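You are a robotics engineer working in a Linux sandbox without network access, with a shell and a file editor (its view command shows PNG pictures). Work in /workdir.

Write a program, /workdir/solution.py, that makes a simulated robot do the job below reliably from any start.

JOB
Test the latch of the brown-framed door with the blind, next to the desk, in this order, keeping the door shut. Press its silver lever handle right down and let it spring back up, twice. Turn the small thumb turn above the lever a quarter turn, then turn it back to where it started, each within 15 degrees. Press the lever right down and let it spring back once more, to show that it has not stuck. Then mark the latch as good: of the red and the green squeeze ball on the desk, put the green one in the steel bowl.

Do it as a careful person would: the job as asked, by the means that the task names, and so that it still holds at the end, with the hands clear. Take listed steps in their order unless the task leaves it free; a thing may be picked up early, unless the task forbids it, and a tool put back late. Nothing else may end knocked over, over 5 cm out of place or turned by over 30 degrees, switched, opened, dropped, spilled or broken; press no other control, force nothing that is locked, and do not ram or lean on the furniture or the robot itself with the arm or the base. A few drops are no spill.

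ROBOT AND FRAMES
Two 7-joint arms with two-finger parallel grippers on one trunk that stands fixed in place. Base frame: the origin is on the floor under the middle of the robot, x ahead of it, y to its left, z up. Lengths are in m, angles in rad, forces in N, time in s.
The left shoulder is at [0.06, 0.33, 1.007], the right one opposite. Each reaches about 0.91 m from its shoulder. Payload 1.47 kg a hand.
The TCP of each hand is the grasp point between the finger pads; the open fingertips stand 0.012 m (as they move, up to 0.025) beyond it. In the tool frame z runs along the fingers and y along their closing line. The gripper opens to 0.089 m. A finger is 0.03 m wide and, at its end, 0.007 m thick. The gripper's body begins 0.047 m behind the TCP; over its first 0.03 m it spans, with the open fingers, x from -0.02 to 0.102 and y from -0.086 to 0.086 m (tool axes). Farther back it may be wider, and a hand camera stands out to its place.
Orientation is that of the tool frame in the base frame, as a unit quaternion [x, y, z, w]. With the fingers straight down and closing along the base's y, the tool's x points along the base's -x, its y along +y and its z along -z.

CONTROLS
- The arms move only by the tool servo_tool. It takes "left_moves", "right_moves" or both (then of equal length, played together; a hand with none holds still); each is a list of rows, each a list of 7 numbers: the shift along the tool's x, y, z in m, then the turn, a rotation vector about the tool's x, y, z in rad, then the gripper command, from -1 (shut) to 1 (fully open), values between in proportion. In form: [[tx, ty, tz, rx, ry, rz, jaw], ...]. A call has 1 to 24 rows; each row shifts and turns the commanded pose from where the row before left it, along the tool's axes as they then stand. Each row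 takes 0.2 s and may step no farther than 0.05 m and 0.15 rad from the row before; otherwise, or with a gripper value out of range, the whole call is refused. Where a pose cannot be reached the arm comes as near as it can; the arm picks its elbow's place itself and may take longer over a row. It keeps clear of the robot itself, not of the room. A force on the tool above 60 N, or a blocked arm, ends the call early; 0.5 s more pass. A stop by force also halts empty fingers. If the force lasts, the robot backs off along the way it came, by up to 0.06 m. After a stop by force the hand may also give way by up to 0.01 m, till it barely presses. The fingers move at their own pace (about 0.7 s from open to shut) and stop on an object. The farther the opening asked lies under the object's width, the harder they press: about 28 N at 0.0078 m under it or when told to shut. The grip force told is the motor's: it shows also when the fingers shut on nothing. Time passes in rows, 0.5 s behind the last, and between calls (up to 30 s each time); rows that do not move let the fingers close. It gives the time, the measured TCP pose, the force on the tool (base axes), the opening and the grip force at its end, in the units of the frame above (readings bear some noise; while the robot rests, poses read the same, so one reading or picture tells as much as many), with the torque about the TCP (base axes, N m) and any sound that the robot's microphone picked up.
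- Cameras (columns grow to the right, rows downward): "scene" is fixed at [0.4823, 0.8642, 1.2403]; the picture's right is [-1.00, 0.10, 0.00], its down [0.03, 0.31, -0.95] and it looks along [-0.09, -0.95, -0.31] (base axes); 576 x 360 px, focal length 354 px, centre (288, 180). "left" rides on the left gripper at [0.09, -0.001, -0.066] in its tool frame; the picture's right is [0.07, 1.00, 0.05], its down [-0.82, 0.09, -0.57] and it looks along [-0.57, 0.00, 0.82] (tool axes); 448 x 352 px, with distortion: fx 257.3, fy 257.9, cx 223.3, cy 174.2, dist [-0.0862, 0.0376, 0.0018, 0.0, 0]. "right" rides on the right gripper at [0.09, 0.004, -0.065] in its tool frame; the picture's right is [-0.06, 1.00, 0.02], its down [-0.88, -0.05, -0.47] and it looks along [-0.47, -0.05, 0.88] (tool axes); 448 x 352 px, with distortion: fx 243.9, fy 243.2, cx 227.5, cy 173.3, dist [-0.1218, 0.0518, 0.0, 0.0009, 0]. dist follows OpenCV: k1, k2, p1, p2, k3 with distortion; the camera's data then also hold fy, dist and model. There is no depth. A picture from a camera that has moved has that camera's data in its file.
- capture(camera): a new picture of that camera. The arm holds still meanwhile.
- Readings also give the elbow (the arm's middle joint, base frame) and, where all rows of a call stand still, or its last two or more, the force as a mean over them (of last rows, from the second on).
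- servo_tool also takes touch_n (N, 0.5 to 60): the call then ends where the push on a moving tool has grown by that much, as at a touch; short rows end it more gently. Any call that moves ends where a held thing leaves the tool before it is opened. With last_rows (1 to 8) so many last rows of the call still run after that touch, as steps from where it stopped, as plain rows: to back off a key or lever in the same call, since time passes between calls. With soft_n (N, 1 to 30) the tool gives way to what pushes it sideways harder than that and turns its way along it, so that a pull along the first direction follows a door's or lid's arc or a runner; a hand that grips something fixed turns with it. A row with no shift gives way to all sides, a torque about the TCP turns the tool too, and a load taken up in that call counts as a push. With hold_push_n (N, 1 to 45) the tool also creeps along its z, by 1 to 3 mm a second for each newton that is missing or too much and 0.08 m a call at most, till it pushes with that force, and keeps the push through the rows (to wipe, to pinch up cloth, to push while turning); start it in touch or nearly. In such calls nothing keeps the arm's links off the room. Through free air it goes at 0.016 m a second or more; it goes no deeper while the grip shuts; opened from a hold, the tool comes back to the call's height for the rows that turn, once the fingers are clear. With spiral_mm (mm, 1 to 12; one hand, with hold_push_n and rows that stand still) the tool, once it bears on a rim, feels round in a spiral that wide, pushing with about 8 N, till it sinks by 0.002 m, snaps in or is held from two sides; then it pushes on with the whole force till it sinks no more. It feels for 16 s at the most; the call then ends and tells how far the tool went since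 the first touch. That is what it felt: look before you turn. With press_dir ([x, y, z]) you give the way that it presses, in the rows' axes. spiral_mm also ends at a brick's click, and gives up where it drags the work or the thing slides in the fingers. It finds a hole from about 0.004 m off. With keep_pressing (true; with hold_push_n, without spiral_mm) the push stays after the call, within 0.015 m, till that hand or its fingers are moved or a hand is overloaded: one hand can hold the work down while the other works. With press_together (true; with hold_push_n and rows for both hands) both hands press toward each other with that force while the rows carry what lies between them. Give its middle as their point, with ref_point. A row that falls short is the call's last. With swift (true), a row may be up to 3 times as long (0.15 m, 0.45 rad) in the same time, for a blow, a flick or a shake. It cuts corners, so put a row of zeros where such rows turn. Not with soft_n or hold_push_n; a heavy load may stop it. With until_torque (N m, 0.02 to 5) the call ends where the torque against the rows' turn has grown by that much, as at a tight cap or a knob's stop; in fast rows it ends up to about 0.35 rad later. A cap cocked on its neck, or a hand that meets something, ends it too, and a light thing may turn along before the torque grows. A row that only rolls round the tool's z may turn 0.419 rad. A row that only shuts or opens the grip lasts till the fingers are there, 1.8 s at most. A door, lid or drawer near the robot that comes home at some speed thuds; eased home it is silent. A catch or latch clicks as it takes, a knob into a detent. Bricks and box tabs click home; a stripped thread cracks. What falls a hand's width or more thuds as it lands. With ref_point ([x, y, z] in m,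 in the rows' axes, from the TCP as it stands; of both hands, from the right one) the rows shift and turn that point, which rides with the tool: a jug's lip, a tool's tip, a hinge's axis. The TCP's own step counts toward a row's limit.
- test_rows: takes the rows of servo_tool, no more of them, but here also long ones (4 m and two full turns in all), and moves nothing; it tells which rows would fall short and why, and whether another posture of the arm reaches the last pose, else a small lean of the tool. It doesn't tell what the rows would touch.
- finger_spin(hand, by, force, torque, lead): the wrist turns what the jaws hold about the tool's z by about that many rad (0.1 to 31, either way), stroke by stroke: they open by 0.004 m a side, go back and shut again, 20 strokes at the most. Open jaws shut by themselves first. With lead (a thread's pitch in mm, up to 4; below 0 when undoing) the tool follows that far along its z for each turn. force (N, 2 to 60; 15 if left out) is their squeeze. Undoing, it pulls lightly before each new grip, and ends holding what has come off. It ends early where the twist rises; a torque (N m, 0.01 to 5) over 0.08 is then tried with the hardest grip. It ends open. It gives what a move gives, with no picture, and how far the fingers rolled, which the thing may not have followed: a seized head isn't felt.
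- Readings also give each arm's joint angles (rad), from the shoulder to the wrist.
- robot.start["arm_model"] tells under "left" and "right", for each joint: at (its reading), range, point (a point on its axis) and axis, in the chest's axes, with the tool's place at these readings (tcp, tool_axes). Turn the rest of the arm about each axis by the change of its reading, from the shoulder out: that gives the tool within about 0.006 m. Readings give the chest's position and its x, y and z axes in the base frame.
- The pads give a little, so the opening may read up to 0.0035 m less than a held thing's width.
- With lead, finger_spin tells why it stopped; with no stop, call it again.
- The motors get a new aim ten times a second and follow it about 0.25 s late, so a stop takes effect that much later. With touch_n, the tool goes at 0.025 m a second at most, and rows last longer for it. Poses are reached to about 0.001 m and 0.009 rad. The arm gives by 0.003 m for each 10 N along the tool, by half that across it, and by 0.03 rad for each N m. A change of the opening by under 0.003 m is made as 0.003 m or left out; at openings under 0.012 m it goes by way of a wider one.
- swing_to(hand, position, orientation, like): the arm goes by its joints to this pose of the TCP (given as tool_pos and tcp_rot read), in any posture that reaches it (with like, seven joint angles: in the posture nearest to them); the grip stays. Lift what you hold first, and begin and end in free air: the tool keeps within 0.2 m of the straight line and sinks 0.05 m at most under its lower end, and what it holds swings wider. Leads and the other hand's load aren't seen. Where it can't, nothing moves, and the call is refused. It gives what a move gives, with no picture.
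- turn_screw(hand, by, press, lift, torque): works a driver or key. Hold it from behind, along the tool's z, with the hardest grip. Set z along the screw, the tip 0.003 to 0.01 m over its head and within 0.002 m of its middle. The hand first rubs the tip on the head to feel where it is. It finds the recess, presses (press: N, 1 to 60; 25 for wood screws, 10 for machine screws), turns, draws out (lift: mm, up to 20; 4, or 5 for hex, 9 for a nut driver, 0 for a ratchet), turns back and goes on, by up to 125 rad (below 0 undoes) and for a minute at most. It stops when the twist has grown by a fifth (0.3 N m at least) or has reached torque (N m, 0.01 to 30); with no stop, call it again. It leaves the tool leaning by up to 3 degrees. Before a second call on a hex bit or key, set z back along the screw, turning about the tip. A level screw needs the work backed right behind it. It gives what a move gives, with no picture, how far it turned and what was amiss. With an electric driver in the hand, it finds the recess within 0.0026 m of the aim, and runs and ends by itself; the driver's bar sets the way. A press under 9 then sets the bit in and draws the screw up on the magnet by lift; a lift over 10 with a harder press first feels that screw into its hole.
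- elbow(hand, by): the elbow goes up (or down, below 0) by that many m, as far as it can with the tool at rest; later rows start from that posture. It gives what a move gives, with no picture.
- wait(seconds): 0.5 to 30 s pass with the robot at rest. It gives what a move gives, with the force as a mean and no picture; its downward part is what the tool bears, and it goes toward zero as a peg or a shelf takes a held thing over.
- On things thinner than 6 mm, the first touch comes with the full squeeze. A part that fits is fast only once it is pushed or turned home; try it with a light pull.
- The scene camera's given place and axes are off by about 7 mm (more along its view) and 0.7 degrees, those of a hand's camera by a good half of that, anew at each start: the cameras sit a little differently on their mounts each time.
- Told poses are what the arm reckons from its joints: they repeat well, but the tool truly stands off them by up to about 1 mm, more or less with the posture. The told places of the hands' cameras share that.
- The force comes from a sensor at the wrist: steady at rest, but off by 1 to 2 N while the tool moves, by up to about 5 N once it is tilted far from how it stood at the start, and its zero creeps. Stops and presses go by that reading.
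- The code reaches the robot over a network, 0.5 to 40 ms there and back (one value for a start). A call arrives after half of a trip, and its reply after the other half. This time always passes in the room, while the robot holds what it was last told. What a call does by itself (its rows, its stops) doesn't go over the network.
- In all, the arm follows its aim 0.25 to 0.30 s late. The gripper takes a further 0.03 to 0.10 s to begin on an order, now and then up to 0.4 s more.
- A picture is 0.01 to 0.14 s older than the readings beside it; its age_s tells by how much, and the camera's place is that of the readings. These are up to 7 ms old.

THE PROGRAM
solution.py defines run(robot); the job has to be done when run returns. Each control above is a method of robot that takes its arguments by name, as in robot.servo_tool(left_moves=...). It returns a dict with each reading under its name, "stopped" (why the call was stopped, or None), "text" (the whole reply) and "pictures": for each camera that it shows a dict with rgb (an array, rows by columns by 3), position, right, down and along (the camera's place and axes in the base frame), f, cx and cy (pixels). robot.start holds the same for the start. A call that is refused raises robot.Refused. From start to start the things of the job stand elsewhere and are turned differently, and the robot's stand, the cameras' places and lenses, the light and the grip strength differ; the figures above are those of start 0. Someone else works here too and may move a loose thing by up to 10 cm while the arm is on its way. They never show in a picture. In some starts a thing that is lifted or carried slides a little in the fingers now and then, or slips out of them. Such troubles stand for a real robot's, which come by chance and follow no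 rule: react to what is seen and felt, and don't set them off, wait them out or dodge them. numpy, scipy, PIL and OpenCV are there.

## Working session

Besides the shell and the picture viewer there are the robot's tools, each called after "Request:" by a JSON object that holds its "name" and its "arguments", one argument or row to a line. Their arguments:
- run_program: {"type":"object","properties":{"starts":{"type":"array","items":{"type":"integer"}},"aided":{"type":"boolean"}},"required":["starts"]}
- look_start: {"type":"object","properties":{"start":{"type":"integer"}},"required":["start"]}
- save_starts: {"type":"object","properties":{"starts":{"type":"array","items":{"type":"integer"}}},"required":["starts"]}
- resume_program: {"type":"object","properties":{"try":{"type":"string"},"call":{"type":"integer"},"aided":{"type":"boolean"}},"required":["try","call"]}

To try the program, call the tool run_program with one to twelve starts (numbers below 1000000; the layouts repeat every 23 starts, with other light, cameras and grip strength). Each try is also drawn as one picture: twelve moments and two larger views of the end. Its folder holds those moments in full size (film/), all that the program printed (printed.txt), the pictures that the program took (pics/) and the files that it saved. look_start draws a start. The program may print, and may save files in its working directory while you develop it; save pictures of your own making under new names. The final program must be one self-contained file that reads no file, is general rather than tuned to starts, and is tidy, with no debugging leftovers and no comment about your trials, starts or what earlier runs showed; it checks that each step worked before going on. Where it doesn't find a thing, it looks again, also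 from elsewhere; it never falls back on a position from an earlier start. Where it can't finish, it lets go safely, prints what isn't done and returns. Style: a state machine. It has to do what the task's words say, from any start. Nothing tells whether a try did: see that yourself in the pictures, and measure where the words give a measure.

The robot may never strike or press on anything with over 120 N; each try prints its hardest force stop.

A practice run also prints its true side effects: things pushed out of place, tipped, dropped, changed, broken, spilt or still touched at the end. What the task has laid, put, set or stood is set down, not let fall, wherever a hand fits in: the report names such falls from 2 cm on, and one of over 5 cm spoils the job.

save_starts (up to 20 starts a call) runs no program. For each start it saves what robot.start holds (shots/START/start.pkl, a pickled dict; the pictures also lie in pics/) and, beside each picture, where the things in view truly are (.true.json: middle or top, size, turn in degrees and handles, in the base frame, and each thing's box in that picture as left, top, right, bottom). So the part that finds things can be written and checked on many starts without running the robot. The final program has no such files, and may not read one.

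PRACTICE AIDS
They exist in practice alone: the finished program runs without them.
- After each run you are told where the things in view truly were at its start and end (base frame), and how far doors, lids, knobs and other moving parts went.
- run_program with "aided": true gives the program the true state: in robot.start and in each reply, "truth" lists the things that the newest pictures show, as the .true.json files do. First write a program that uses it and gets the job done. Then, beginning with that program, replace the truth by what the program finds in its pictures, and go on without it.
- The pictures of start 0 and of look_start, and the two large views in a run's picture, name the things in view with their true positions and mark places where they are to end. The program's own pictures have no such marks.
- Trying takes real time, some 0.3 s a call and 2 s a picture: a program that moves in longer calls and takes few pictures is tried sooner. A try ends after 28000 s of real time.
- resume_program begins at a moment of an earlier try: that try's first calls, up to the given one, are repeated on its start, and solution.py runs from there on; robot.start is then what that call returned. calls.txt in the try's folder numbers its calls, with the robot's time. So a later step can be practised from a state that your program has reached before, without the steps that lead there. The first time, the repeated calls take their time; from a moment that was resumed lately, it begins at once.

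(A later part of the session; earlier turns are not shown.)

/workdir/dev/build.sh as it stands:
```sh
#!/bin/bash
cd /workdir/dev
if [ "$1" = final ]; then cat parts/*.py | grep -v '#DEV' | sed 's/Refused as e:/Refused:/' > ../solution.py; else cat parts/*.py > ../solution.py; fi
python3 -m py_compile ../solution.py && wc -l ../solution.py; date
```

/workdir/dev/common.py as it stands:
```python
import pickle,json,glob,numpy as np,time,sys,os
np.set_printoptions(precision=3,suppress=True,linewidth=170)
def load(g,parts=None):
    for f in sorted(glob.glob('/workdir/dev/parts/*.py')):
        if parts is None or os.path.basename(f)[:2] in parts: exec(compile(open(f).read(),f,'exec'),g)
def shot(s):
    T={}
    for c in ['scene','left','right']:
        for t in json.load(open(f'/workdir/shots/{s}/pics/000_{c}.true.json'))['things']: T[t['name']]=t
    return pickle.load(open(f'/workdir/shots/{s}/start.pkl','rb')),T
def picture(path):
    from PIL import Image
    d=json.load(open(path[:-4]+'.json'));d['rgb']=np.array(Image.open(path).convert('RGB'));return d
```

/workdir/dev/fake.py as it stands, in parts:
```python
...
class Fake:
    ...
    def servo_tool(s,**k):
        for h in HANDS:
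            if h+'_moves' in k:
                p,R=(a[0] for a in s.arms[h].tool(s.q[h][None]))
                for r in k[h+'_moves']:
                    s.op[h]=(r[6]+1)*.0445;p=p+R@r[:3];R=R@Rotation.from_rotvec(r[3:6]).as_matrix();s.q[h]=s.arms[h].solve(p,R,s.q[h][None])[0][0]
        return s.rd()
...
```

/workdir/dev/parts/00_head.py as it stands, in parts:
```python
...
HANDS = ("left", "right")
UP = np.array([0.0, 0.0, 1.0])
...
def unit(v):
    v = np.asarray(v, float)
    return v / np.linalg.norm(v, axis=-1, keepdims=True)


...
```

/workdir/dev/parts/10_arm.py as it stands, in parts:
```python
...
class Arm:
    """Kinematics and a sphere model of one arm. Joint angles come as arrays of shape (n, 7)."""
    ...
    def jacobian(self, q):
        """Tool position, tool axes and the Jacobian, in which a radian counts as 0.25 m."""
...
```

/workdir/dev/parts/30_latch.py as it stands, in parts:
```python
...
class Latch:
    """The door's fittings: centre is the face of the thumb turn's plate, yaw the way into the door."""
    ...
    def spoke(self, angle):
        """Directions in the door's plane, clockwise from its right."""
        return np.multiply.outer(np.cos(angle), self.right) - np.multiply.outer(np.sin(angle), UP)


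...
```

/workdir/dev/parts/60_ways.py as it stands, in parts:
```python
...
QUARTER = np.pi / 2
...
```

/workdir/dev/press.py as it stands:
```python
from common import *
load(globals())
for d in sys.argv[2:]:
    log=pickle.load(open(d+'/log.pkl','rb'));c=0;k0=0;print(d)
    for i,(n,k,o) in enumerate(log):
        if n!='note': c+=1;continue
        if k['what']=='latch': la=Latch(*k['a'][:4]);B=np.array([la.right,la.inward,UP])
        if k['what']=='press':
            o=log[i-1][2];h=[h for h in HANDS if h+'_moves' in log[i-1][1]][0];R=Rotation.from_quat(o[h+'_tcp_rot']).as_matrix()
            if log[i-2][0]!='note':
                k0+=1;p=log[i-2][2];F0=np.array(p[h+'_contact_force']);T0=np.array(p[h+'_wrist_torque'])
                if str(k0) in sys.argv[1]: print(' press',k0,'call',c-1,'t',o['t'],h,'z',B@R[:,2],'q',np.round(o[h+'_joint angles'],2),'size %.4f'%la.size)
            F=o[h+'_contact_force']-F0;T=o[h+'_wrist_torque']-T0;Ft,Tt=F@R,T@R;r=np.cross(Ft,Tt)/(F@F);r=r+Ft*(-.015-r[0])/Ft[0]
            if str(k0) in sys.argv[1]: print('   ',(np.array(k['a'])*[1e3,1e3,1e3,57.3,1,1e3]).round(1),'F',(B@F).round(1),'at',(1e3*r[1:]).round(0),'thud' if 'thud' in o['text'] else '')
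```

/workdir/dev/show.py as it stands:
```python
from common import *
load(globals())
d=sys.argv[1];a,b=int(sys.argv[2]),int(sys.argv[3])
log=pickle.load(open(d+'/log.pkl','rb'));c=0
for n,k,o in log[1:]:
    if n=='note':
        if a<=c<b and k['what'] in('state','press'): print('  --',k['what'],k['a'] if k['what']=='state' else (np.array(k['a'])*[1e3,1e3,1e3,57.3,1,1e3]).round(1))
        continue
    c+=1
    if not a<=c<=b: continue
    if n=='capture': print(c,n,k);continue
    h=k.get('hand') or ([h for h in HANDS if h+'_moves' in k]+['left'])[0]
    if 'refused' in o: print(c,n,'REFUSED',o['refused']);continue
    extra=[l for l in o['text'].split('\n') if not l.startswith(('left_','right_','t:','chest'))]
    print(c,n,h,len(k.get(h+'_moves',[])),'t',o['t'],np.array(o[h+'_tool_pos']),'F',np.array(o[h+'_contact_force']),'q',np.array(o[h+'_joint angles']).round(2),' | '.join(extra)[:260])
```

```bash
cd /workdir/dev; ls ../runs | tail -30; cat ../runs/019_start36/printed.txt; cat ../runs/019_start39/printed.txt; cat fake.py; cat ana.py
```

```text
009_start16
009_start17
009_start18
009_start19
009_start9
010_start14
011_start14
012_start1
012_start11
012_start16
012_start19
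013_start14
014_start11
014_start16
014_start25
014_start27
014_start36
014_start39
015_start36
016_start36
017_start39
018_start1
018_start16
018_start27
018_start36
018_start39
019_start36
019_start39
019_start48
019_start62
rough Thing(centre=array([ 0.36230184, -0.47034925,  1.27877263]), size=np.float64(0.07892455827055798)) -46.0
Thumb turn at [ 0.3641 -0.485   1.271 ]; the door faces -46.3 degrees.
The lever is seen level (0 degrees).
The thumb turn is seen at 0 degrees.
felt 0.0047
shove stopped in row 5 (left hand): the force on the tool changed by as much as was asked; the commanded pose now lies on the row's line, as far along as the tool got ], [-0.0005, -0.0001, 1.0]]
heard: thud
stopped in row 5 (left hand): the force on the tool changed by as much as was asked; the commanded pose now lies on the row's line, as far along as the tool got
First press of the lever: stop felt, after 40 degrees and 29 N.
The lever is seen level (1 degrees).
shove stopped in row 8 (left hand): the force on the tool changed by as much as was asked; the commanded pose now lies on the row's line, as far along as the tool got  0.0], [-0.0005, 0.0, 1.0]]
heard: thud
stopped in row 8 (left hand): the force on the tool changed by as much as was asked; the commanded pose now lies on the row's line, as far along as the tool got
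Second press of the lever: stop felt, after 36 degrees and 28 N.
The lever is seen level (1 degrees).
touch 0.0026249426540695597
Quarter turn of the thumb turn: turned by 90 degrees.
The thumb turn is seen at 0 degrees.
Turning the thumb turn back: seen 0 degrees from where it started.
shove stopped in row 11 (left hand): the force on the tool changed by as much as was asked; the commanded pose now lies on the row's line, as far along as the tool got , [-0.0004, -0.0001, 1.0]]
heard: thud
stopped in row 11 (left hand): the force on the tool changed by as much as was asked; the commanded pose now lies on the row's line, as far along as the tool got
Last press of the lever: stop felt, after 30 degrees and 22 N.
The lever is seen level (0 degrees).
Green ball at [0.356 0.228 0.911], bowl's rim at [0.463 0.108 0.942].
grip 0.0533 3.6
lowered 0.0023
The ball lies 10 mm from the middle of the bowl.
Done: the latch is tested and the green ball lies in the bowl.
rough Thing(centre=array([ 0.33874633, -0.40762217,  1.07698854]), size=np.float64(0.06587353142589017)) -47.5
next plan
Thumb turn at [ 0.3352 -0.4076  1.0783]; the door faces -47.6 degrees.
The lever is seen level (1 degrees).
The thumb turn is seen at -1 degrees.
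felt 0.002
shove None ht_elbow: [-0.0042, -0.4579, 1.2681]
left joints allow a turn about the tool's z of: [0.0, -1.047]
chest position: [-0.0, 0.0001, 1.007]
chest axes: [[1.0, 0.0, 0.0], [0.0, 1.0, 0.0], [0.0, 0.0, 1.0]]
PRESS_LEVER: the lever's stop was not felt (0 N at -2 degrees)
replan
Thumb turn at [ 0.3358 -0.4093  1.0783]; the door faces -47.6 degrees.
The lever is seen level (0 degrees).
The thumb turn is seen at -1 degrees.
felt 0.001
shove stopped in row 5 (left hand): the force on the tool changed by as much as was asked; the commanded pose now lies on the row's line, as far along as the tool got  1.0, 0.0001], [-0.0004, -0.0001, 1.0]]
stopped in row 5 (left hand): the force on the tool changed by as much as was asked; the commanded pose now lies on the row's line, as far along as the tool got
First press of the lever: stop felt, after 41 degrees and 30 N.
The lever is seen level (-1 degrees).
shove stopped in row 6 (left hand): the force on the tool changed by as much as was asked; the commanded pose now lies on the row's line, as far along as the tool got  1.0, 0.0001], [-0.0004, -0.0001, 1.0]]
stopped in row 6 (left hand): the force on the tool changed by as much as was asked; the commanded pose now lies on the row's line, as far along as the tool got
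Second press of the lever: stop felt, after 41 degrees and 30 N.
The lever is seen level (-2 degrees).
touch -0.00030330383100310904
Quarter turn of the thumb turn: turned by 89 degrees.
The thumb turn is seen at 0 degrees.
Turning the thumb turn back: seen 1 degrees from where it started.
replan
shove stopped in row 6 (left hand): the force on the tool changed by as much as was asked; the commanded pose now lies on the row's line, as far along as the tool got , [0.0, 1.0, 0.0], [-0.0004, 0.0, 1.0]]
stopped in row 6 (left hand): the force on the tool changed by as much as was asked; the commanded pose now lies on the row's line, as far along as the tool got
Last press of the lever: stop felt, after 42 degrees and 30 N.
The lever is seen level (-2 degrees).
Green ball at [0.338 0.211 0.758], bowl's rim at [0.506 0.168 0.783].
grip 0.0444 3.6
lowered 0.0008
The ball lies 1 mm from the middle of the bowl.
Done: the latch is tested and the green ball lies in the bowl.
# kinematic stand-in for the robot, to exercise the planning offline
from common import *
load(globals())
class Fake:
    class Refused(Exception): pass
    def __init__(s,st):
        s.start=st;s.arms={h:Arm(h,st) for h in HANDS};s.q={h:np.array(st[h+'_joint angles']) for h in HANDS};s.n=0;s.trav=0;s.last=None;s.op=dict.fromkeys(HANDS,.089)
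    def note(s,what,*a):
        if what=='reach': s.last=a[1]
    def rd(s):
        r={'stopped':None,'t':s.n,'text':''}
        for h in HANDS:
            p,R=s.arms[h].tool(s.q[h][None]);r[h+'_tool_pos']=p[0];r[h+'_tcp_rot']=Rotation.from_matrix(R[0]).as_quat();r[h+'_joint angles']=s.q[h];r[h+'_opening']=s.op[h]
        return r
    def swing_to(s,hand,position,orientation,like): s.trav+=np.linalg.norm(s.q[hand]-like);s.q[hand]=np.array(like);s.n+=1;return s.rd()
    def servo_tool(s,**k):
        for h in HANDS:
            if h+'_moves' in k:
                p,R=(a[0] for a in s.arms[h].tool(s.q[h][None]))
                for r in k[h+'_moves']:
                    s.op[h]=(r[6]+1)*.0445;p=p+R@r[:3];R=R@Rotation.from_rotvec(r[3:6]).as_matrix();s.q[h]=s.arms[h].solve(p,R,s.q[h][None])[0][0]
        return s.rd()
def trial(s,jit=None):
    st,T=shot(s)
    L=T['courtyard door lever'];n=unit(L['axis']);P=np.array(L['pivot']);U=np.array(T['courtyard door thumb turn']['pivot']);u=np.cross(n,UP)
    B=T['steel finger bath bowl'];G=T['green squeeze ball'];g=np.array(G['centre']);size=(np.array(L['handles'][0])-P)@u/.9
    d=(np.zeros(3) if jit is None else jit)-float(os.environ.get('NEAR',0))*n
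    r=Fake(st);j=Job(r);out=[];t0=time.time()
    def mark(tag): out.append(f'{tag}:{r.n}'+(f'({r.last.merit:.1f})' if r.last else ''));r.n=0;r.last=None
    for eye,yaw in LOOKOUTS[:2]:
        eye=np.array(eye);j.body.look=lambda h:1
        if not j.look_from('left',eye,(eye+.6*heading(yaw))*[1,1,0]+1.05*UP): out.append('NOLOOK')
    mark('look')
    la=j.latch=Latch(U+.235*size*n+d,np.arctan2(n[1],n[0]),(U-P)[2],size);j.desk=B['foot_top_z'][0]+d[2]
    tasks=latch_view_ways(la),feeling_ways(la),thumb_ways(la,0,QUARTER),lever_ways(la)
    try:
        p=j.choose_door_arm();h=j.hand;mark(h+' view%d'%len(r.last.poses));j.body.move(h,p)
        for i in (1,3,3,2,3):
            try: p=j.reach(h,tasks[i])
            except NoWay:
                if i!=1: raise
                out.append('nofeel');continue
            p=p[:3] if i==1 else p+p[::-1];j.body.move(h,p);mark('?FTL'[i]+('%.2f'%np.arcsin(p[0][1][:,2]@la.right) if i!=2 else ''))
        if os.environ.get('DOOR'): raise Trouble('')
        j.leave_door();mark('leave')
        j.ball=Thing(g+d,G['top_z']-g[2]);j.bowl=Thing(np.array([*B['centre'][:2],B['foot_top_z'][1]])+d,B['size'][0]/2);j.red_ball=Thing(g+d-.155*u,.03)
        tg=(j.ball.centre+j.bowl.centre)/2;away=unit((tg-j.body.arms['left'].points[0])*[1,1,0])
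        for b,l,up in DESK_LOOKOUTS[:2]:
            if not j.look_from('left',tg-b*away+l*np.cross(UP,away)+up*UP,tg): out.append('NOLOOK')
        mark('desk')
        ways={h:j.picking_ways(h) for h in HANDS};left=j.best_plan('left',ways['left']).merit
        h='left' if left>1.3 or left>j.best_plan('right',ways['right']).merit-.15 else 'right'
        p=j.reach(h,ways[h]);j.body.move(h,p);mark(f'{h} tilt {np.arccos(-p[1][1][2,2]):.2f} {np.arccos(-p[4][1][2,2]):.2f}')
    except Trouble as e: out.append('TROUBLE '+str(e))
    return f'{s} '+' '.join(out)+f' {time.time()-t0:.0f}s'
if __name__=='__main__':
    import io,contextlib
    jit=float(os.environ.get('JIT',0));rng=np.random.default_rng(int(os.environ.get('SEED',0)))
    for s in map(int,sys.argv[1:]):
        with contextlib.redirect_stdout(io.StringIO()): o=trial(s,rng.uniform(-jit,jit,3))
        print(o,flush=True)
# summary of a logged run: swing deviations, servo drift, clearances
from common import *
load(globals())
def ana(d,verbose):
    log=pickle.load(open(d+'/log.pkl','rb'));st=log[0][2];arms={h:Arm(h,st) for h in HANDS};prev=st;state='';ns=0;out=[]
    for i,(n,k,o) in enumerate(log[1:]):
        if n=='note':
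            a=k['a']
            if k['what']=='state': state=a[0]
            if verbose and k['what'] in('state','merits'): print(prev['t'],a)
            if verbose and k['what']=='reach':
                h=a[0];m,Q,P=a[1];print('  reach',h,'%.2f'%m,Q[0].round(2),'ease %.2f'%arms[h].ease(Q).min(),'z',P[0][1][:,2].round(2),'x',P[0][1][:,0].round(2),'swings',ns);ns=0
            if verbose>1 and k['what']=='press': print('    ',(np.array(a)*[1e3,1e3,1e3,57.3,1,1e3]).round(1))
            continue
        if n=='swing_to':
            ns+=1;h=k['hand'];like=np.array(k['like']);a=arms[h];b=arms[other(h)];c=a.spheres(like[None])[0]
            oth=(sphere_distance(c,b.spheres(np.array([prev[other(h)+'_joint angles']]))[0],b.radii)-a.radii)[a.link>0].min()
            if 'refused' in o: print(d[-12:],state,'REFUSED',h,like.round(2),'oth %.3f'%oth,o['refused'][:80]);continue
            q=np.array(o[h+'_joint angles']);dd=np.linalg.norm(a.spheres(q[None])[0]-c,axis=-1).max()
            if dd>.04: print(d[-12:],state,'off',h,like.round(2),'D %.2f dd %.3f oth %.3f ease %.2f'%(np.linalg.norm(q-like),dd,oth,a.ease(like[None])[0]))
        if n=='servo_tool' and verbose:
            h=[h for h in HANDS if h+'_moves' in k][0];a=arms[h];q=np.array([prev[h+'_joint angles']]);q1=np.array([o[h+'_joint angles']])
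            for pose in in_steps(list(zip(*a.tool(np.vstack([q,q1])))),.01,.05): q=a.solve(*pose,q)[0]
            dd=np.linalg.norm(a.spheres(q)-a.spheres(q1),axis=-1).max()
            if dd>.02: print('    servo drift rows',len(k[h+'_moves']),'dd %.3f'%dd,(q1-q)[0].round(2))
        if 't' in o: prev=o
if __name__=='__main__':
    for d in sys.argv[2:]: ana(d,int(sys.argv[1]))
```

```bash
cd /workdir/dev; export OMP_NUM_THREADS=1 OPENBLAS_NUM_THREADS=1; python3 press.py 13 ../runs/019_start36 ; python3 press.py 2 ../runs/019_start39 ../runs/019_start48; cat ../shots/13/pics/000_scene.true.json | python3 -c "
import json,sys
for t in json.load(sys.stdin)['things']:
    if 'door' in t['name']: print(t)"
```

```text
../runs/019_start36
 press 1 call 35 t 62.8 left z [0.22  0.975 0.019] q [ 1.01  1.05  1.03  0.82 -2.42  0.65  1.58] size 0.0768
    [101.7 -11.3 -19.4  15.8  14.5  14. ] F [ 2.8  0.1 14.2] at [-4.  3.] 
    [100.1 -10.  -27.2  20.3  16.1  15.7] F [ 3.7 -0.5 15.7] at [-4.  7.] 
    [ 97.8 -10.1 -34.6  24.5  18.6  17.7] F [ 4.6  0.3 18. ] at [-4.  4.] 
    [ 95.3 -10.2 -41.7  28.7  20.7  19.7] F [ 5.1 -0.  20.1] at [-4.  4.] 
    [ 92.2 -10.1 -47.9  32.5  23.2  22.4] F [ 5.6 -1.7 22.5] at [-6.  4.] 
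    [ 91.1 -10.2 -50.8  34.2  25.3  24. ] F [ 7.6  0.4 24.1] at [-11.   1.] 
    [ 89.5 -10.3 -53.9  36.1  26.4  25.2] F [ 7.7  0.1 25.3] at [-11.   3.] 
    [ 88.  -10.2 -56.3  37.6  28.   27.1] F [ 7.8 -1.8 26.8] at [-11.   0.] 
    [ 86.  -10.3 -59.2  39.6  29.3  28.6] F [ 8.4 -2.1 28. ] at [-11.   2.] 
 press 3 call 84 t 134.4 left z [0.413 0.91  0.025] q [ 1.63  1.01 -0.64  0.92  0.12 -0.26  0.42] size 0.0768
    [103.2 -15.  -17.6  14.6  12.6  16. ] F [ 0.2 -0.9 12.6] at [-4. 11.] 
    [101.7 -14.9 -24.5  18.5  14.3  19.2] F [ 0.3 -1.1 14.3] at [-3. 12.] 
    [100.1 -14.  -31.6  22.5  16.4  21.9] F [ 0.2 -3.8 16. ] at [-3. 15.] 
    [ 97.9 -14.2 -38.9  26.6  18.7  24.6] F [ 1.2 -4.  18.2] at [-3. 11.] 
    [ 95.7 -13.9 -45.1  30.2  21.7  28.1] F [ 0.8 -7.7 20.3] at [-4. 11.] 
../runs/019_start39
 press 2 call 65 t 125.5 left z [0.488 0.872 0.023] q [ 1.13  0.93  0.39  1.58  0.02 -0.93 -0.32] size 0.0675
    [ 91.1 -14.  -16.   14.9  12.2  13.3] F [ 0.9 -3.4 11.7] at [-4.  9.] 
    [ 89.6 -13.9 -23.9  19.9  14.4  15.3] F [ 1.2 -4.1 13.8] at [-4.  9.] 
    [ 87.6 -13.7 -31.5  24.7  17.3  17.4] F [ 0.7 -6.3 16.1] at [-4.  9.] 
    [ 84.7 -14.  -39.   29.6  20.2  19.5] F [ 1.2 -7.9 18.6] at [-5.  8.] 
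    [ 82.9 -14.  -44.   32.8  23.7  23.7] F [ 1.4 -9.3 21.8] at [-10.   6.] 
    [ 81.3 -14.  -47.2  35.   25.7  25.1] F [  1.6 -10.3  23.5] at [-10.   6.] 
    [ 79.7 -14.  -50.4  37.2  27.2  26.4] F [  2.2 -10.9  24.8] at [-10.   6.] 
    [ 78.2 -14.2 -53.6  39.2  27.8  27.7] F [  3.7 -10.8  25.4] at [-11.   5.] 
    [ 76.8 -14.  -56.4  41.1  29.7  29.5] F [  4.5 -12.5  26.5] at [-11.   5.] thud
../runs/019_start48
 press 2 call 57 t 75.0 right z [0.411 0.912 0.012] q [-0.49 -0.22  0.22  2.9   1.03 -1.29 -0.36] size 0.0756
    [100.4 -12.8 -28.7  20.9  10.    4.2] F [ 1.8 -4.8  8.6] at [-6.  3.] 
    [ 99.5 -12.6 -32.6  23.1  11.1   4.3] F [ 0.8 -5.3  9.7] at [-2.  1.] 
    [ 98.1 -12.5 -36.4  25.3  11.7   4.3] F [ 0.5 -5.4 10.4] at [-4.  2.] 
    [ 97.  -12.8 -39.7  27.2  12.1   4.9] F [ 0.6 -4.9 11. ] at [-2.  2.] 
    [ 95.9 -12.7 -43.3  29.2  13.9   5.2] F [ 0.6 -7.6 11.6] at [-2.  4.] 
    [ 94.2 -12.7 -46.7  31.3  14.1   5.5] F [ 1.4 -7.3 12. ] at [-4.  2.] 
    [ 93.5 -12.6 -48.7  32.4  14.5   5.4] F [ 1.3 -7.6 12.3] at [-3.  5.] 
    [ 92.6 -12.8 -50.3  33.4  14.9   5.7] F [ 1.3 -7.5 12.8] at [-4.  4.] 
    [ 92.1 -12.6 -51.7  34.2  15.5   6.1] F [ 1.8 -7.6 13.4] at [-7.  3.] 
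    [ 91.3 -12.7 -53.9  35.4  15.7   5.8] F [ 2.  -6.8 14. ] at [-8.  1.] 
    [ 90.5 -12.8 -55.   36.2  16.2   6.5] F [ 2.2 -7.2 14.4] at [-8.  1.] 
    [ 89.5 -12.6 -56.9  37.3  18.    6.4] F [ 2.1 -9.9 14.9] at [-9.  1.] 
    [ 88.3 -12.8 -59.   38.6  17.3   6.1] F [ 2.1 -8.3 15.1] at [-10.   3.] 
    [ 87.8 -12.6 -60.   39.2  18.9   6.8] F [  2.4 -10.3  15.6] at [-10.   2.] 
    [ 86.6 -12.6 -61.6  40.3  17.9   7. ] F [ 4.  -9.5 14.7] at [-11.   4.] 
    [ 85.7 -12.5 -63.3  41.3  18.7   7. ] F [ 3.9 -9.3 15.8] at [-10.   1.] thud
    [ 84.9 -12.3 -65.   42.2  19.3   7. ] F [ 4.2 -9.3 16.4] at [-11.  -1.] 
    [ 84.7 -12.3 -65.5  42.5  20.9   8.3] F [ 5.6 -9.  18. ] at [-11.   0.] 
    [ 84.5 -12.5 -65.6  42.7  25.   10.1] F [  8.2 -10.5  21.1] at [-11.   0.] 
{'name': 'courtyard door lever', 'centre': [0.31, -0.482, 1.196], 'handles': [[0.282, -0.496, 1.196]], 'moves': 'turns', 'axis': [0.69, -0.72, 0.0], 'pivot': [0.356, -0.473, 1.196], 'now': -0.0, 'shut_open': [0.0, 40.0], 'box': [246, 116, 276, 127]}
{'name': 'courtyard door thumb turn', 'centre': [0.401, -0.479, 1.272], 'handles': [[0.358, -0.474, 1.272]], 'moves': 'turns', 'axis': [0.69, -0.72, 0.0], 'pivot': [0.356, -0.473, 1.272], 'now': -0.0, 'shut_open': [0.0, 90.0], 'box': [245, 99, 251, 109]}
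```

```bash
cd /workdir/dev; export OMP_NUM_THREADS=1 OPENBLAS_NUM_THREADS=1; python3 show.py ../runs/019_start36 82 92; sed -n 84,92p ../runs/019_start36/calls.txt | cut -c1-200
cat > ../solution.py <<'E'
import numpy as np
from scipy.spatial.transform import Rotation
def run(robot):
    r=robot.start
    def show(tag,r):
        extra=[l for l in r['text'].split('\n') if not l.startswith(('left_','right_','t:','chest'))]
        print(tag,r['t'],r['left_tool_pos'],r['left_contact_force'],r['stopped'],extra)
        t=robot.capture(camera='scene').get('truth')
        print('   ',[(x['name'],x.get('now')) for x in (t['things'] if isinstance(t,dict) else t) if 'door' in x['name']])
    show('start',r)
    yaw=np.radians(-46.3);n=np.array([np.cos(yaw),np.sin(yaw),0]);u=np.cross(n,[0,0,1.])
    for F,a in ((26,.45),(30,.52),(34,.55),(38,.55)):
        R=Rotation.from_quat(r['left_tcp_rot']).as_matrix()
        d=-np.sin(a)*u-np.cos(a)*np.array([0,0,1.])+.05*n;d/=np.linalg.norm(d)
        r=robot.servo_tool(left_moves=[[0,0,0,0,0,0,-1]]*10,hold_push_n=F,press_dir=(R.T@d).tolist())
        show(F,r)
    R=Rotation.from_quat(r['left_tcp_rot']).as_matrix()
    for i in range(3):
        r=robot.servo_tool(left_moves=[[*(R.T@(-d*.015)).tolist(),0,0,0,-1]]*2)
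        show('back',r)
E
```

```text
82 swing_to left 0 t 131.2 [ 0.232 -0.501  1.248] F [ 0.6  0.3 -0.5] q [ 1.65  0.87 -0.59  0.96  0.06 -0.16  0.39] 
83 servo_tool left 2 t 132.2 [ 0.239 -0.52   1.238] F [ 0.1  0.4 -0.3] q [ 1.56  1.01 -0.56  0.72  0.07 -0.08  0.4 ] left joints allow a turn about the tool's z of: [4.189, -3.316]
84 servo_tool left 8 t 134.4 [ 0.241 -0.515  1.193] F [-0.7  0.9 12.3] q [ 1.63  1.01 -0.64  0.92  0.12 -0.26  0.42] left joints allow a turn about the tool's z of: [5.061, -3.84]
  -- press [103.2 -15.  -17.6  14.6  12.6  16. ]
85 servo_tool left 2 t 135.3 [ 0.242 -0.514  1.186] F [-0.9  1.  14. ] q [ 1.64  1.02 -0.65  0.93  0.12 -0.29  0.42] left joints allow a turn about the tool's z of: [5.236, -4.014]
  -- press [101.7 -14.9 -24.5  18.5  14.3  19.2]
86 servo_tool left 2 t 136.3 [ 0.244 -0.514  1.179] F [-2.7  3.  15.7] q [ 1.63  1.02 -0.64  0.95  0.12 -0.31  0.42] left joints allow a turn about the tool's z of: [5.411, -2.269]
  -- press [100.1 -14.  -31.6  22.5  16.4  21.9]
87 servo_tool left 2 t 137.2 [ 0.245 -0.512  1.171] F [-3.5  2.5 17.9] q [ 1.64  1.02 -0.64  0.97  0.12 -0.34  0.42] left joints allow a turn about the tool's z of: [5.585, -0.873]
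  -- press [ 97.9 -14.2 -38.9  26.6  18.7  24.6]
88 servo_tool left 2 t 138.2 [ 0.247 -0.511  1.165] F [-5.8  5.4 20. ] q [ 1.63  1.03 -0.64  0.98  0.12 -0.36  0.42] left joints allow a turn about the tool's z of: [5.76, -0.698]
  -- press [ 95.7 -13.9 -45.1  30.2  21.7  28.1]
89 servo_tool left 13 t 141.0 [ 0.243 -0.506  1.163] F [ -7.3 -10.   15.4] q [ 1.63  1.03 -0.61  1.02  0.12 -0.47  0.4 ] left joints allow a turn about the tool's z of: [6.283, -0.873] | heard: thud | stopped in row 11 (left hand): the force on the tool changed by as much as was asked; the commanded pose now lies on the row's line, as far along as the tool got
90 servo_tool left 4 t 142.4 [ 0.255 -0.523  1.219] F [0.4 1.  2. ] q [ 1.55  1.04 -0.58  0.7   0.11 -0.04  0.39] left joints allow a turn about the tool's z of: [4.189, -3.142]
91 servo_tool left 1 t 143.2 [ 0.243 -0.522  1.235] F [ 1.2  0.  -0.7] q [ 1.54  1.04 -0.55  0.67  0.1  -0.06  0.36] left joints allow a turn about the tool's z of: [4.014, -3.142]
92 servo_tool left 1 t 143.9 [ 0.24  -0.522  1.238] F [ 0.6  0.2 -0.8] q [ 1.54  1.04 -0.56  0.66  0.11 -0.06  0.38] left joints allow a turn about the tool's z of: [4.189, -3.142]
84 134.4 s servo_tool
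85 135.3 s servo_tool
86 136.3 s servo_tool
87 137.2 s servo_tool
88 138.2 s servo_tool
89 141.0 s servo_tool
90 142.4 s servo_tool
91 143.2 s servo_tool
92 143.9 s servo_tool
```

Request:
{"name": "resume_program", "arguments": {
  "try": "019_start36",
  "call": 88,
  "aided": true
}}

```text
start 36: the program ran to its end; ended at 154 s after 15 calls; force stops 0; side effects: the hand isn't clear of garden lever; picture: runs/020_start36/film.png
truly, at the start (base frame, m): courtyard door lever middle [0.31, -0.482, 1.196], turned to -0.0 degrees (shut 0.0, open 40.0); courtyard door thumb turn middle [0.401, -0.479, 1.272], turned to -0.0 degrees (shut 0.0, open 90.0); green squeeze ball middle [0.359, 0.227, 0.909]; steel finger bath bowl middle [0.466, 0.107, 0.909], turned 122.0 degrees; red squeeze ball middle [0.483, 0.345, 0.909]
truly, at the end (base frame, m): courtyard door lever middle [0.31, -0.482, 1.196], turned to -0.0 degrees (shut 0.0, open 40.0); courtyard door thumb turn middle [0.401, -0.479, 1.272], turned to -0.0 degrees (shut 0.0, open 90.0); green squeeze ball middle [0.359, 0.227, 0.909]; steel finger bath bowl middle [0.466, 0.107, 0.909], turned 122.0 degrees; courtyard door middle [0.14, -0.734, 1.301], turned to -0.0 degrees (shut 0.0, open 80.0)
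truly, parts that move: courtyard door lever turns from 0 (shut) to 40 (open) degrees: -0 at the start, -0 to 40 on the way, -0 at the end; courtyard door thumb turn turns from 0 (shut) to 90 (open) degrees: -0 at the start, -0 to 89.6 on the way, -0 at the end; courtyard door turns from 0 (shut) to 80 (open) degrees: 0 at the start, 0 to 0.4 on the way, -0 at the end
start 138.2 [0.247, -0.511, 1.1655] [-5.8, 5.4, 20.0] None ["left joints allow a turn about the tool's z of: [5.76, -0.698]"]
    [('courtyard door lever', 27.1), ('courtyard door thumb turn', -0.0), ('courtyard door', -0.0)]
26 140.8 [0.2501, -0.5078, 1.1545] [-6.8, 0.5, 23.8] None ["left joints allow a turn about the tool's z of: [6.283, -0.698]"]
    [('courtyard door lever', 33.2), ('courtyard door thumb turn', -0.0), ('courtyard door', -0.0)]
30 143.9 [0.2434, -0.5055, 1.1625] [-7.7, -7.8, 14.8] stopped in row 10 (left hand): the arm was blocked (hand on something outside); the commanded pose is now the measured one ["left joints allow a turn about the tool's z of: [6.283, -1.047]", 'heard: thud', 'stops so far: 1', 'stopped in row 10 (left hand): the arm was blocked (hand on something outside); the commanded pose is now the measured one']
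    [('courtyard door lever', 27.5), ('courtyard door thumb turn', -0.0), ('courtyard door', 0.1)]
34 146.5 [0.251, -0.4954, 1.1418] [-10.4, -13.1, 22.1] None ["left joints allow a turn about the tool's z of: [6.283, -1.571]", 'stops so far: 1']
    [('courtyard door lever', 40.0), ('courtyard door thumb turn', -0.0), ('courtyard door', 0.1)]
38 149.6 [0.2387, -0.4947, 1.1597] [-7.3, -7.5, 14.6] stopped in row 10 (left hand): the arm was blocked (hand on something outside); the commanded pose is now the measured one ["left joints allow a turn about the tool's z of: [6.109, -1.396]", 'stops so far: 2', 'stopped in row 10 (left hand): the arm was blocked (hand on something outside); the commanded pose is now the measured one']
    [('courtyard door lever', 27.6), ('courtyard door thumb turn', -0.0), ('courtyard door', 0.4)]
back 150.6 [0.2317, -0.5008, 1.1833] [-2.7, 5.2, 12.5] None ["left joints allow a turn about the tool's z of: [6.283, -1.047]", 'stops so far: 2']
    [('courtyard door lever', 13.7), ('courtyard door thumb turn', -0.0), ('courtyard door', -0.0)]
back 151.6 [0.2335, -0.5158, 1.1712] [3.8, 2.2, -15.9] None ["left joints allow a turn about the tool's z of: [5.934, -2.443]", 'stops so far: 2']
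    [('courtyard door lever', -0.0), ('courtyard door thumb turn', -0.0), ('courtyard door', 0.0)]
back 153.5 [0.2154, -0.5271, 1.2123] [0.5, 0.2, -0.4] None ["left joints allow a turn about the tool's z of: [4.887, -3.491]", 'stops so far: 2']
    [('courtyard door lever', -0.0), ('courtyard door thumb turn', -0.0), ('courtyard door', -0.0)]
```

```bash
cd /workdir/dev; ./build.sh; export OMP_NUM_THREADS=1 OPENBLAS_NUM_THREADS=1; cat > t25.py <<'E'
from common import *
load(globals())
C=np.array([0.94,1.09,1.22,1.38,1.86,1.43,0])*1e-3
rows=[]
for d in sorted(glob.glob('../runs/01[4-9]*/log.pkl')):
    log=pickle.load(open(d,'rb'))
    if not isinstance(log,list) or not isinstance(log[0],tuple) or log[0][0]!='start': continue
    st=log[0][2];arms={h:Arm(h,st) for h in HANDS}
    last=None
    for i,(n,k,o) in enumerate(log):
        if n!='note': continue
        if k['what']=='latch': la=Latch(*k['a'][:4])
        if k['what']=='press' and len(k['a'])==6:
            o=log[i-1][2];h=[h for h in HANDS if h+'_moves' in log[i-1][1]][0]
            if not o['stopped']: last=(h,np.array(o[h+'_joint angles']),k['a'])
        if k['what']=='state' and last:
            h,q,a=last;last=None
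            J=arms[h].jacobian(q[None])[2][0,:3]
            f=la.spoke(.15+QUARTER)
            print(d[8:20],h,'F %.0f meas %.2f'%(a[4],1e3*a[5]/a[4]),'model %.2f'%(1e3*np.linalg.norm(J@(C*(J.T@f)))),'unif %.2f'%(1.05*np.linalg.norm(J@(J.T@UP))),'zz %.2f'%(1.05*(J[2]**2).sum()),q.round(2))
E
python3 t25.py
```

```text
1539 ../solution.py
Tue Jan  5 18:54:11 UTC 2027
014_start11/ right F 20 meas 0.43 model 0.27 unif 0.18 zz 0.17 [ 1.18  0.9  -1.08  2.92  1.18 -0.9   0.5 ]
014_start11/ right F 21 meas 0.42 model 0.25 unif 0.16 zz 0.15 [ 1.08  0.79 -1.02  2.91  1.18 -1.01  0.44]
014_start11/ right F 20 meas 0.32 model 0.22 unif 0.16 zz 0.16 [ 0.51  0.5  -0.74  2.99  0.74 -1.52  0.4 ]
014_start25/ right F 13 meas 0.35 model 0.37 unif 0.33 zz 0.32 [-0.75 -0.03  0.48  2.88  1.   -1.4  -0.22]
014_start25/ right F 13 meas 0.33 model 0.37 unif 0.33 zz 0.32 [-0.78 -0.04  0.52  2.88  1.   -1.4  -0.23]
014_start25/ right F 13 meas 0.36 model 0.36 unif 0.32 zz 0.32 [-0.97 -0.04  0.71  2.88  1.   -1.4  -0.22]
014_start27/ left F 26 meas 1.00 model 0.94 unif 0.82 zz 0.82 [ 0.73  0.88  1.05  1.42 -2.71  0.75  2.03]
014_start27/ left F 31 meas 1.01 model 0.95 unif 0.83 zz 0.83 [ 0.74  0.87  1.02  1.42 -2.72  0.74  2.06]
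014_start27/ left F 28 meas 0.99 model 0.96 unif 0.84 zz 0.84 [ 0.75  0.86  1.    1.42 -2.7   0.74  2.07]
014_start36/ left F 38 meas 0.95 model 1.05 unif 0.97 zz 0.96 [ 0.93  0.98  0.92  0.99 -2.52  0.65  1.83]
014_start36/ left F 26 meas 1.19 model 1.25 unif 1.10 zz 1.09 [ 1.62  1.04 -0.65  1.    0.1  -0.39  0.45]
014_start36/ left F 38 meas 0.98 model 0.92 unif 0.85 zz 0.85 [ 1.8   1.15 -1.34  0.86 -1.17 -0.1   2.29]
018_start1/l left F 33 meas 0.96 model 1.12 unif 1.00 zz 0.98 [ 1.12  1.29  0.22  1.26 -0.03 -1.   -0.19]
018_start1/l left F 32 meas 1.01 model 1.12 unif 1.00 zz 0.98 [ 1.12  1.29  0.22  1.26 -0.03 -1.   -0.19]
018_start1/l left F 30 meas 0.96 model 1.12 unif 1.00 zz 0.98 [ 1.13  1.29  0.2   1.26 -0.02 -1.   -0.18]
018_start16/ left F 32 meas 0.92 model 0.87 unif 0.76 zz 0.76 [ 0.7   1.28  1.03  1.59 -0.25 -0.85 -0.82]
018_start16/ left F 29 meas 0.92 model 0.87 unif 0.77 zz 0.76 [ 0.7   1.27  1.02  1.59 -0.24 -0.85 -0.82]
018_start16/ left F 28 meas 1.05 model 1.10 unif 0.97 zz 0.97 [ 1.26  1.    0.03  1.52 -0.2  -0.98  0.08]
018_start27/ left F 27 meas 0.96 model 0.89 unif 0.78 zz 0.78 [ 0.7   0.94  1.15  1.37 -2.48  0.71  1.75]
018_start27/ left F 25 meas 0.93 model 0.89 unif 0.78 zz 0.78 [ 0.7   0.94  1.15  1.37 -2.47  0.71  1.74]
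018_start27/ left F 28 meas 0.97 model 0.90 unif 0.79 zz 0.79 [ 0.7   0.92  1.13  1.37 -2.47  0.69  1.77]
018_start36/ right F 56 meas 0.31 model 0.25 unif 0.22 zz 0.20 [-0.84 -0.76  1.01  2.77  1.95 -1.05 -0.88]
018_start36/ right F 55 meas 0.29 model 0.25 unif 0.22 zz 0.20 [-0.84 -0.77  1.01  2.77  1.96 -1.03 -0.89]
018_start36/ right F 54 meas 0.29 model 0.25 unif 0.22 zz 0.20 [-0.86 -0.78  1.02  2.77  1.97 -1.02 -0.9 ]
018_start36/ right F 52 meas 0.32 model 0.25 unif 0.22 zz 0.20 [-0.9  -0.82  1.04  2.76  2.   -0.98 -0.93]
018_start36/ right F 35 meas 0.35 model 0.32 unif 0.27 zz 0.25 [-0.65 -0.93  0.76  2.75  2.1  -0.86 -1.24]
018_start39/ left F 31 meas 0.90 model 1.03 unif 0.91 zz 0.91 [ 0.99  1.05  0.48  1.54 -0.24 -0.92 -0.27]
018_start39/ left F 32 meas 0.87 model 1.04 unif 0.92 zz 0.91 [ 1.    1.04  0.45  1.54 -0.24 -0.93 -0.24]
018_start39/ left F 33 meas 0.89 model 1.06 unif 0.93 zz 0.93 [ 1.06  1.03  0.37  1.53 -0.23 -0.94 -0.18]
019_start36/ left F 29 meas 0.97 model 1.01 unif 0.93 zz 0.92 [ 0.9   1.03  1.03  1.   -2.56  0.68  1.76]
019_start36/ left F 28 meas 1.03 model 1.01 unif 0.93 zz 0.93 [ 0.89  1.04  0.99  0.9  -2.6   0.37  1.81]
019_start36/ left F 22 meas 1.29 model 1.26 unif 1.11 zz 1.10 [ 1.63  1.03 -0.64  0.98  0.12 -0.36  0.42]
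019_start39/ left F 0 meas 133.63 model 1.09 unif 0.97 zz 0.96 [ 1.2   0.86  0.37  1.57  0.24 -0.89 -0.44]
019_start39/ left F 30 meas 0.99 model 1.04 unif 0.92 zz 0.91 [ 1.1   1.02  0.38  1.57 -0.07 -1.01 -0.28]
019_start39/ left F 30 meas 0.97 model 1.04 unif 0.92 zz 0.92 [ 1.1   1.02  0.37  1.57 -0.06 -1.   -0.28]
019_start39/ left F 30 meas 0.96 model 1.04 unif 0.90 zz 0.90 [ 1.62  1.04 -0.46  1.56  0.04 -1.02  0.36]
019_start48/ right F 28 meas 0.39 model 0.32 unif 0.28 zz 0.28 [-0.38 -0.02  0.15  2.89  1.03 -1.44 -0.22]
019_start48/ right F 25 meas 0.40 model 0.33 unif 0.29 zz 0.29 [-0.48 -0.01  0.24  2.89  1.03 -1.45 -0.21]
019_start48/ right F 25 meas 0.39 model 0.30 unif 0.26 zz 0.26 [-0.24 -0.01  0.    2.9   1.02 -1.45 -0.2 ]
019_start62/ left F 2 meas 18.65 model 1.06 unif 0.92 zz 0.92 [ 1.73  0.88 -0.48  1.61  0.2  -0.82  0.24]
019_start62/ left F 21 meas 1.07 model 1.05 unif 0.91 zz 0.91 [ 1.59  1.02 -0.42  1.57  0.02 -1.01  0.34]
019_start62/ left F 20 meas 1.11 model 1.04 unif 0.91 zz 0.90 [ 1.6   1.03 -0.43  1.57  0.03 -1.01  0.35]
019_start62/ left F 20 meas 1.13 model 1.08 unif 0.95 zz 0.94 [ 1.26  0.98  0.12  1.58 -0.04 -1.01 -0.08]
```

```bash
cd /workdir/dev; export OMP_NUM_THREADS=1 OPENBLAS_NUM_THREADS=1; ls ../shots | tr '\n' ' '; cat > t26.py <<'E'
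from common import *
load(globals())
import re
for d in sorted(glob.glob('../runs/0*/log.pkl')):
    log=pickle.load(open(d,'rb'))
    if not isinstance(log,list) or not isinstance(log[0],tuple) or log[0][0]!='start': continue
    s=int(re.search(r'start(\d+)',d).group(1))
    try: st,T=shot(s%23)
    except Exception: continue
    L=T['courtyard door lever'];n=unit(L['axis']);P=np.array(L['pivot']);u=np.cross(n,UP);size=(np.array(L['handles'][0])-P)@u/.9
    for n_,k,o in log:
        if n_=='note' and k['what']=='latch':
            la=Latch(*k['a'][:4]);print(d[8:20],'true %.4f fit %.4f ratio %.3f'%(size,la.size,la.size/size),'mid/size %.3f'%((np.array(L['centre'])-P)@u/size),'pivot err right %.4f'%((la.lever_pivot-P)@u))
E
python3 t26.py
```

```text
0 1 10 11 12 13 14 15 16 17 18 19 2 3 4 5 6 7 8 9 012_start1/l true 0.0675 fit 0.0668 ratio 0.990 mid/size 0.515 pivot err right -0.0005
012_start11/ true 0.0676 fit 0.0667 ratio 0.988 mid/size 0.518 pivot err right -0.0012
012_start19/ true 0.0697 fit 0.0693 ratio 0.995 mid/size 0.515 pivot err right 0.0001
014_start11/ true 0.0676 fit 0.0669 ratio 0.989 mid/size 0.518 pivot err right -0.0004
014_start25/ true 0.0757 fit 0.0752 ratio 0.994 mid/size 0.514 pivot err right 0.0027
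014_start25/ true 0.0757 fit 0.0752 ratio 0.994 mid/size 0.514 pivot err right 0.0027
014_start25/ true 0.0757 fit 0.0752 ratio 0.994 mid/size 0.514 pivot err right 0.0027
014_start25/ true 0.0757 fit 0.0752 ratio 0.994 mid/size 0.514 pivot err right 0.0027
014_start27/ true 0.0763 fit 0.0759 ratio 0.995 mid/size 0.513 pivot err right -0.0002
014_start36/ true 0.0770 fit 0.0767 ratio 0.995 mid/size 0.512 pivot err right 0.0026
014_start36/ true 0.0770 fit 0.0767 ratio 0.995 mid/size 0.512 pivot err right 0.0026
014_start36/ true 0.0770 fit 0.0768 ratio 0.997 mid/size 0.512 pivot err right 0.0015
014_start36/ true 0.0770 fit 0.0768 ratio 0.997 mid/size 0.512 pivot err right 0.0015
018_start1/l true 0.0675 fit 0.0668 ratio 0.990 mid/size 0.515 pivot err right 0.0003
018_start16/ true 0.0664 fit 0.0667 ratio 1.004 mid/size 0.512 pivot err right -0.0025
018_start27/ true 0.0763 fit 0.0768 ratio 1.006 mid/size 0.513 pivot err right -0.0008
018_start36/ true 0.0770 fit 0.0769 ratio 0.998 mid/size 0.512 pivot err right 0.0005
018_start36/ true 0.0770 fit 0.0767 ratio 0.996 mid/size 0.512 pivot err right 0.0004
018_start36/ true 0.0770 fit 0.0767 ratio 0.995 mid/size 0.512 pivot err right -0.0007
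018_start39/ true 0.0664 fit 0.0669 ratio 1.007 mid/size 0.512 pivot err right -0.0007
019_start36/ true 0.0770 fit 0.0768 ratio 0.997 mid/size 0.512 pivot err right 0.0024
019_start39/ true 0.0664 fit 0.0668 ratio 1.006 mid/size 0.512 pivot err right -0.0008
019_start39/ true 0.0664 fit 0.0675 ratio 1.016 mid/size 0.512 pivot err right -0.0001
019_start48/ true 0.0757 fit 0.0756 ratio 0.999 mid/size 0.514 pivot err right -0.0009
019_start62/ true 0.0664 fit 0.0666 ratio 1.003 mid/size 0.512 pivot err right -0.0009
019_start62/ true 0.0664 fit 0.0668 ratio 1.005 mid/size 0.512 pivot err right -0.0010
```

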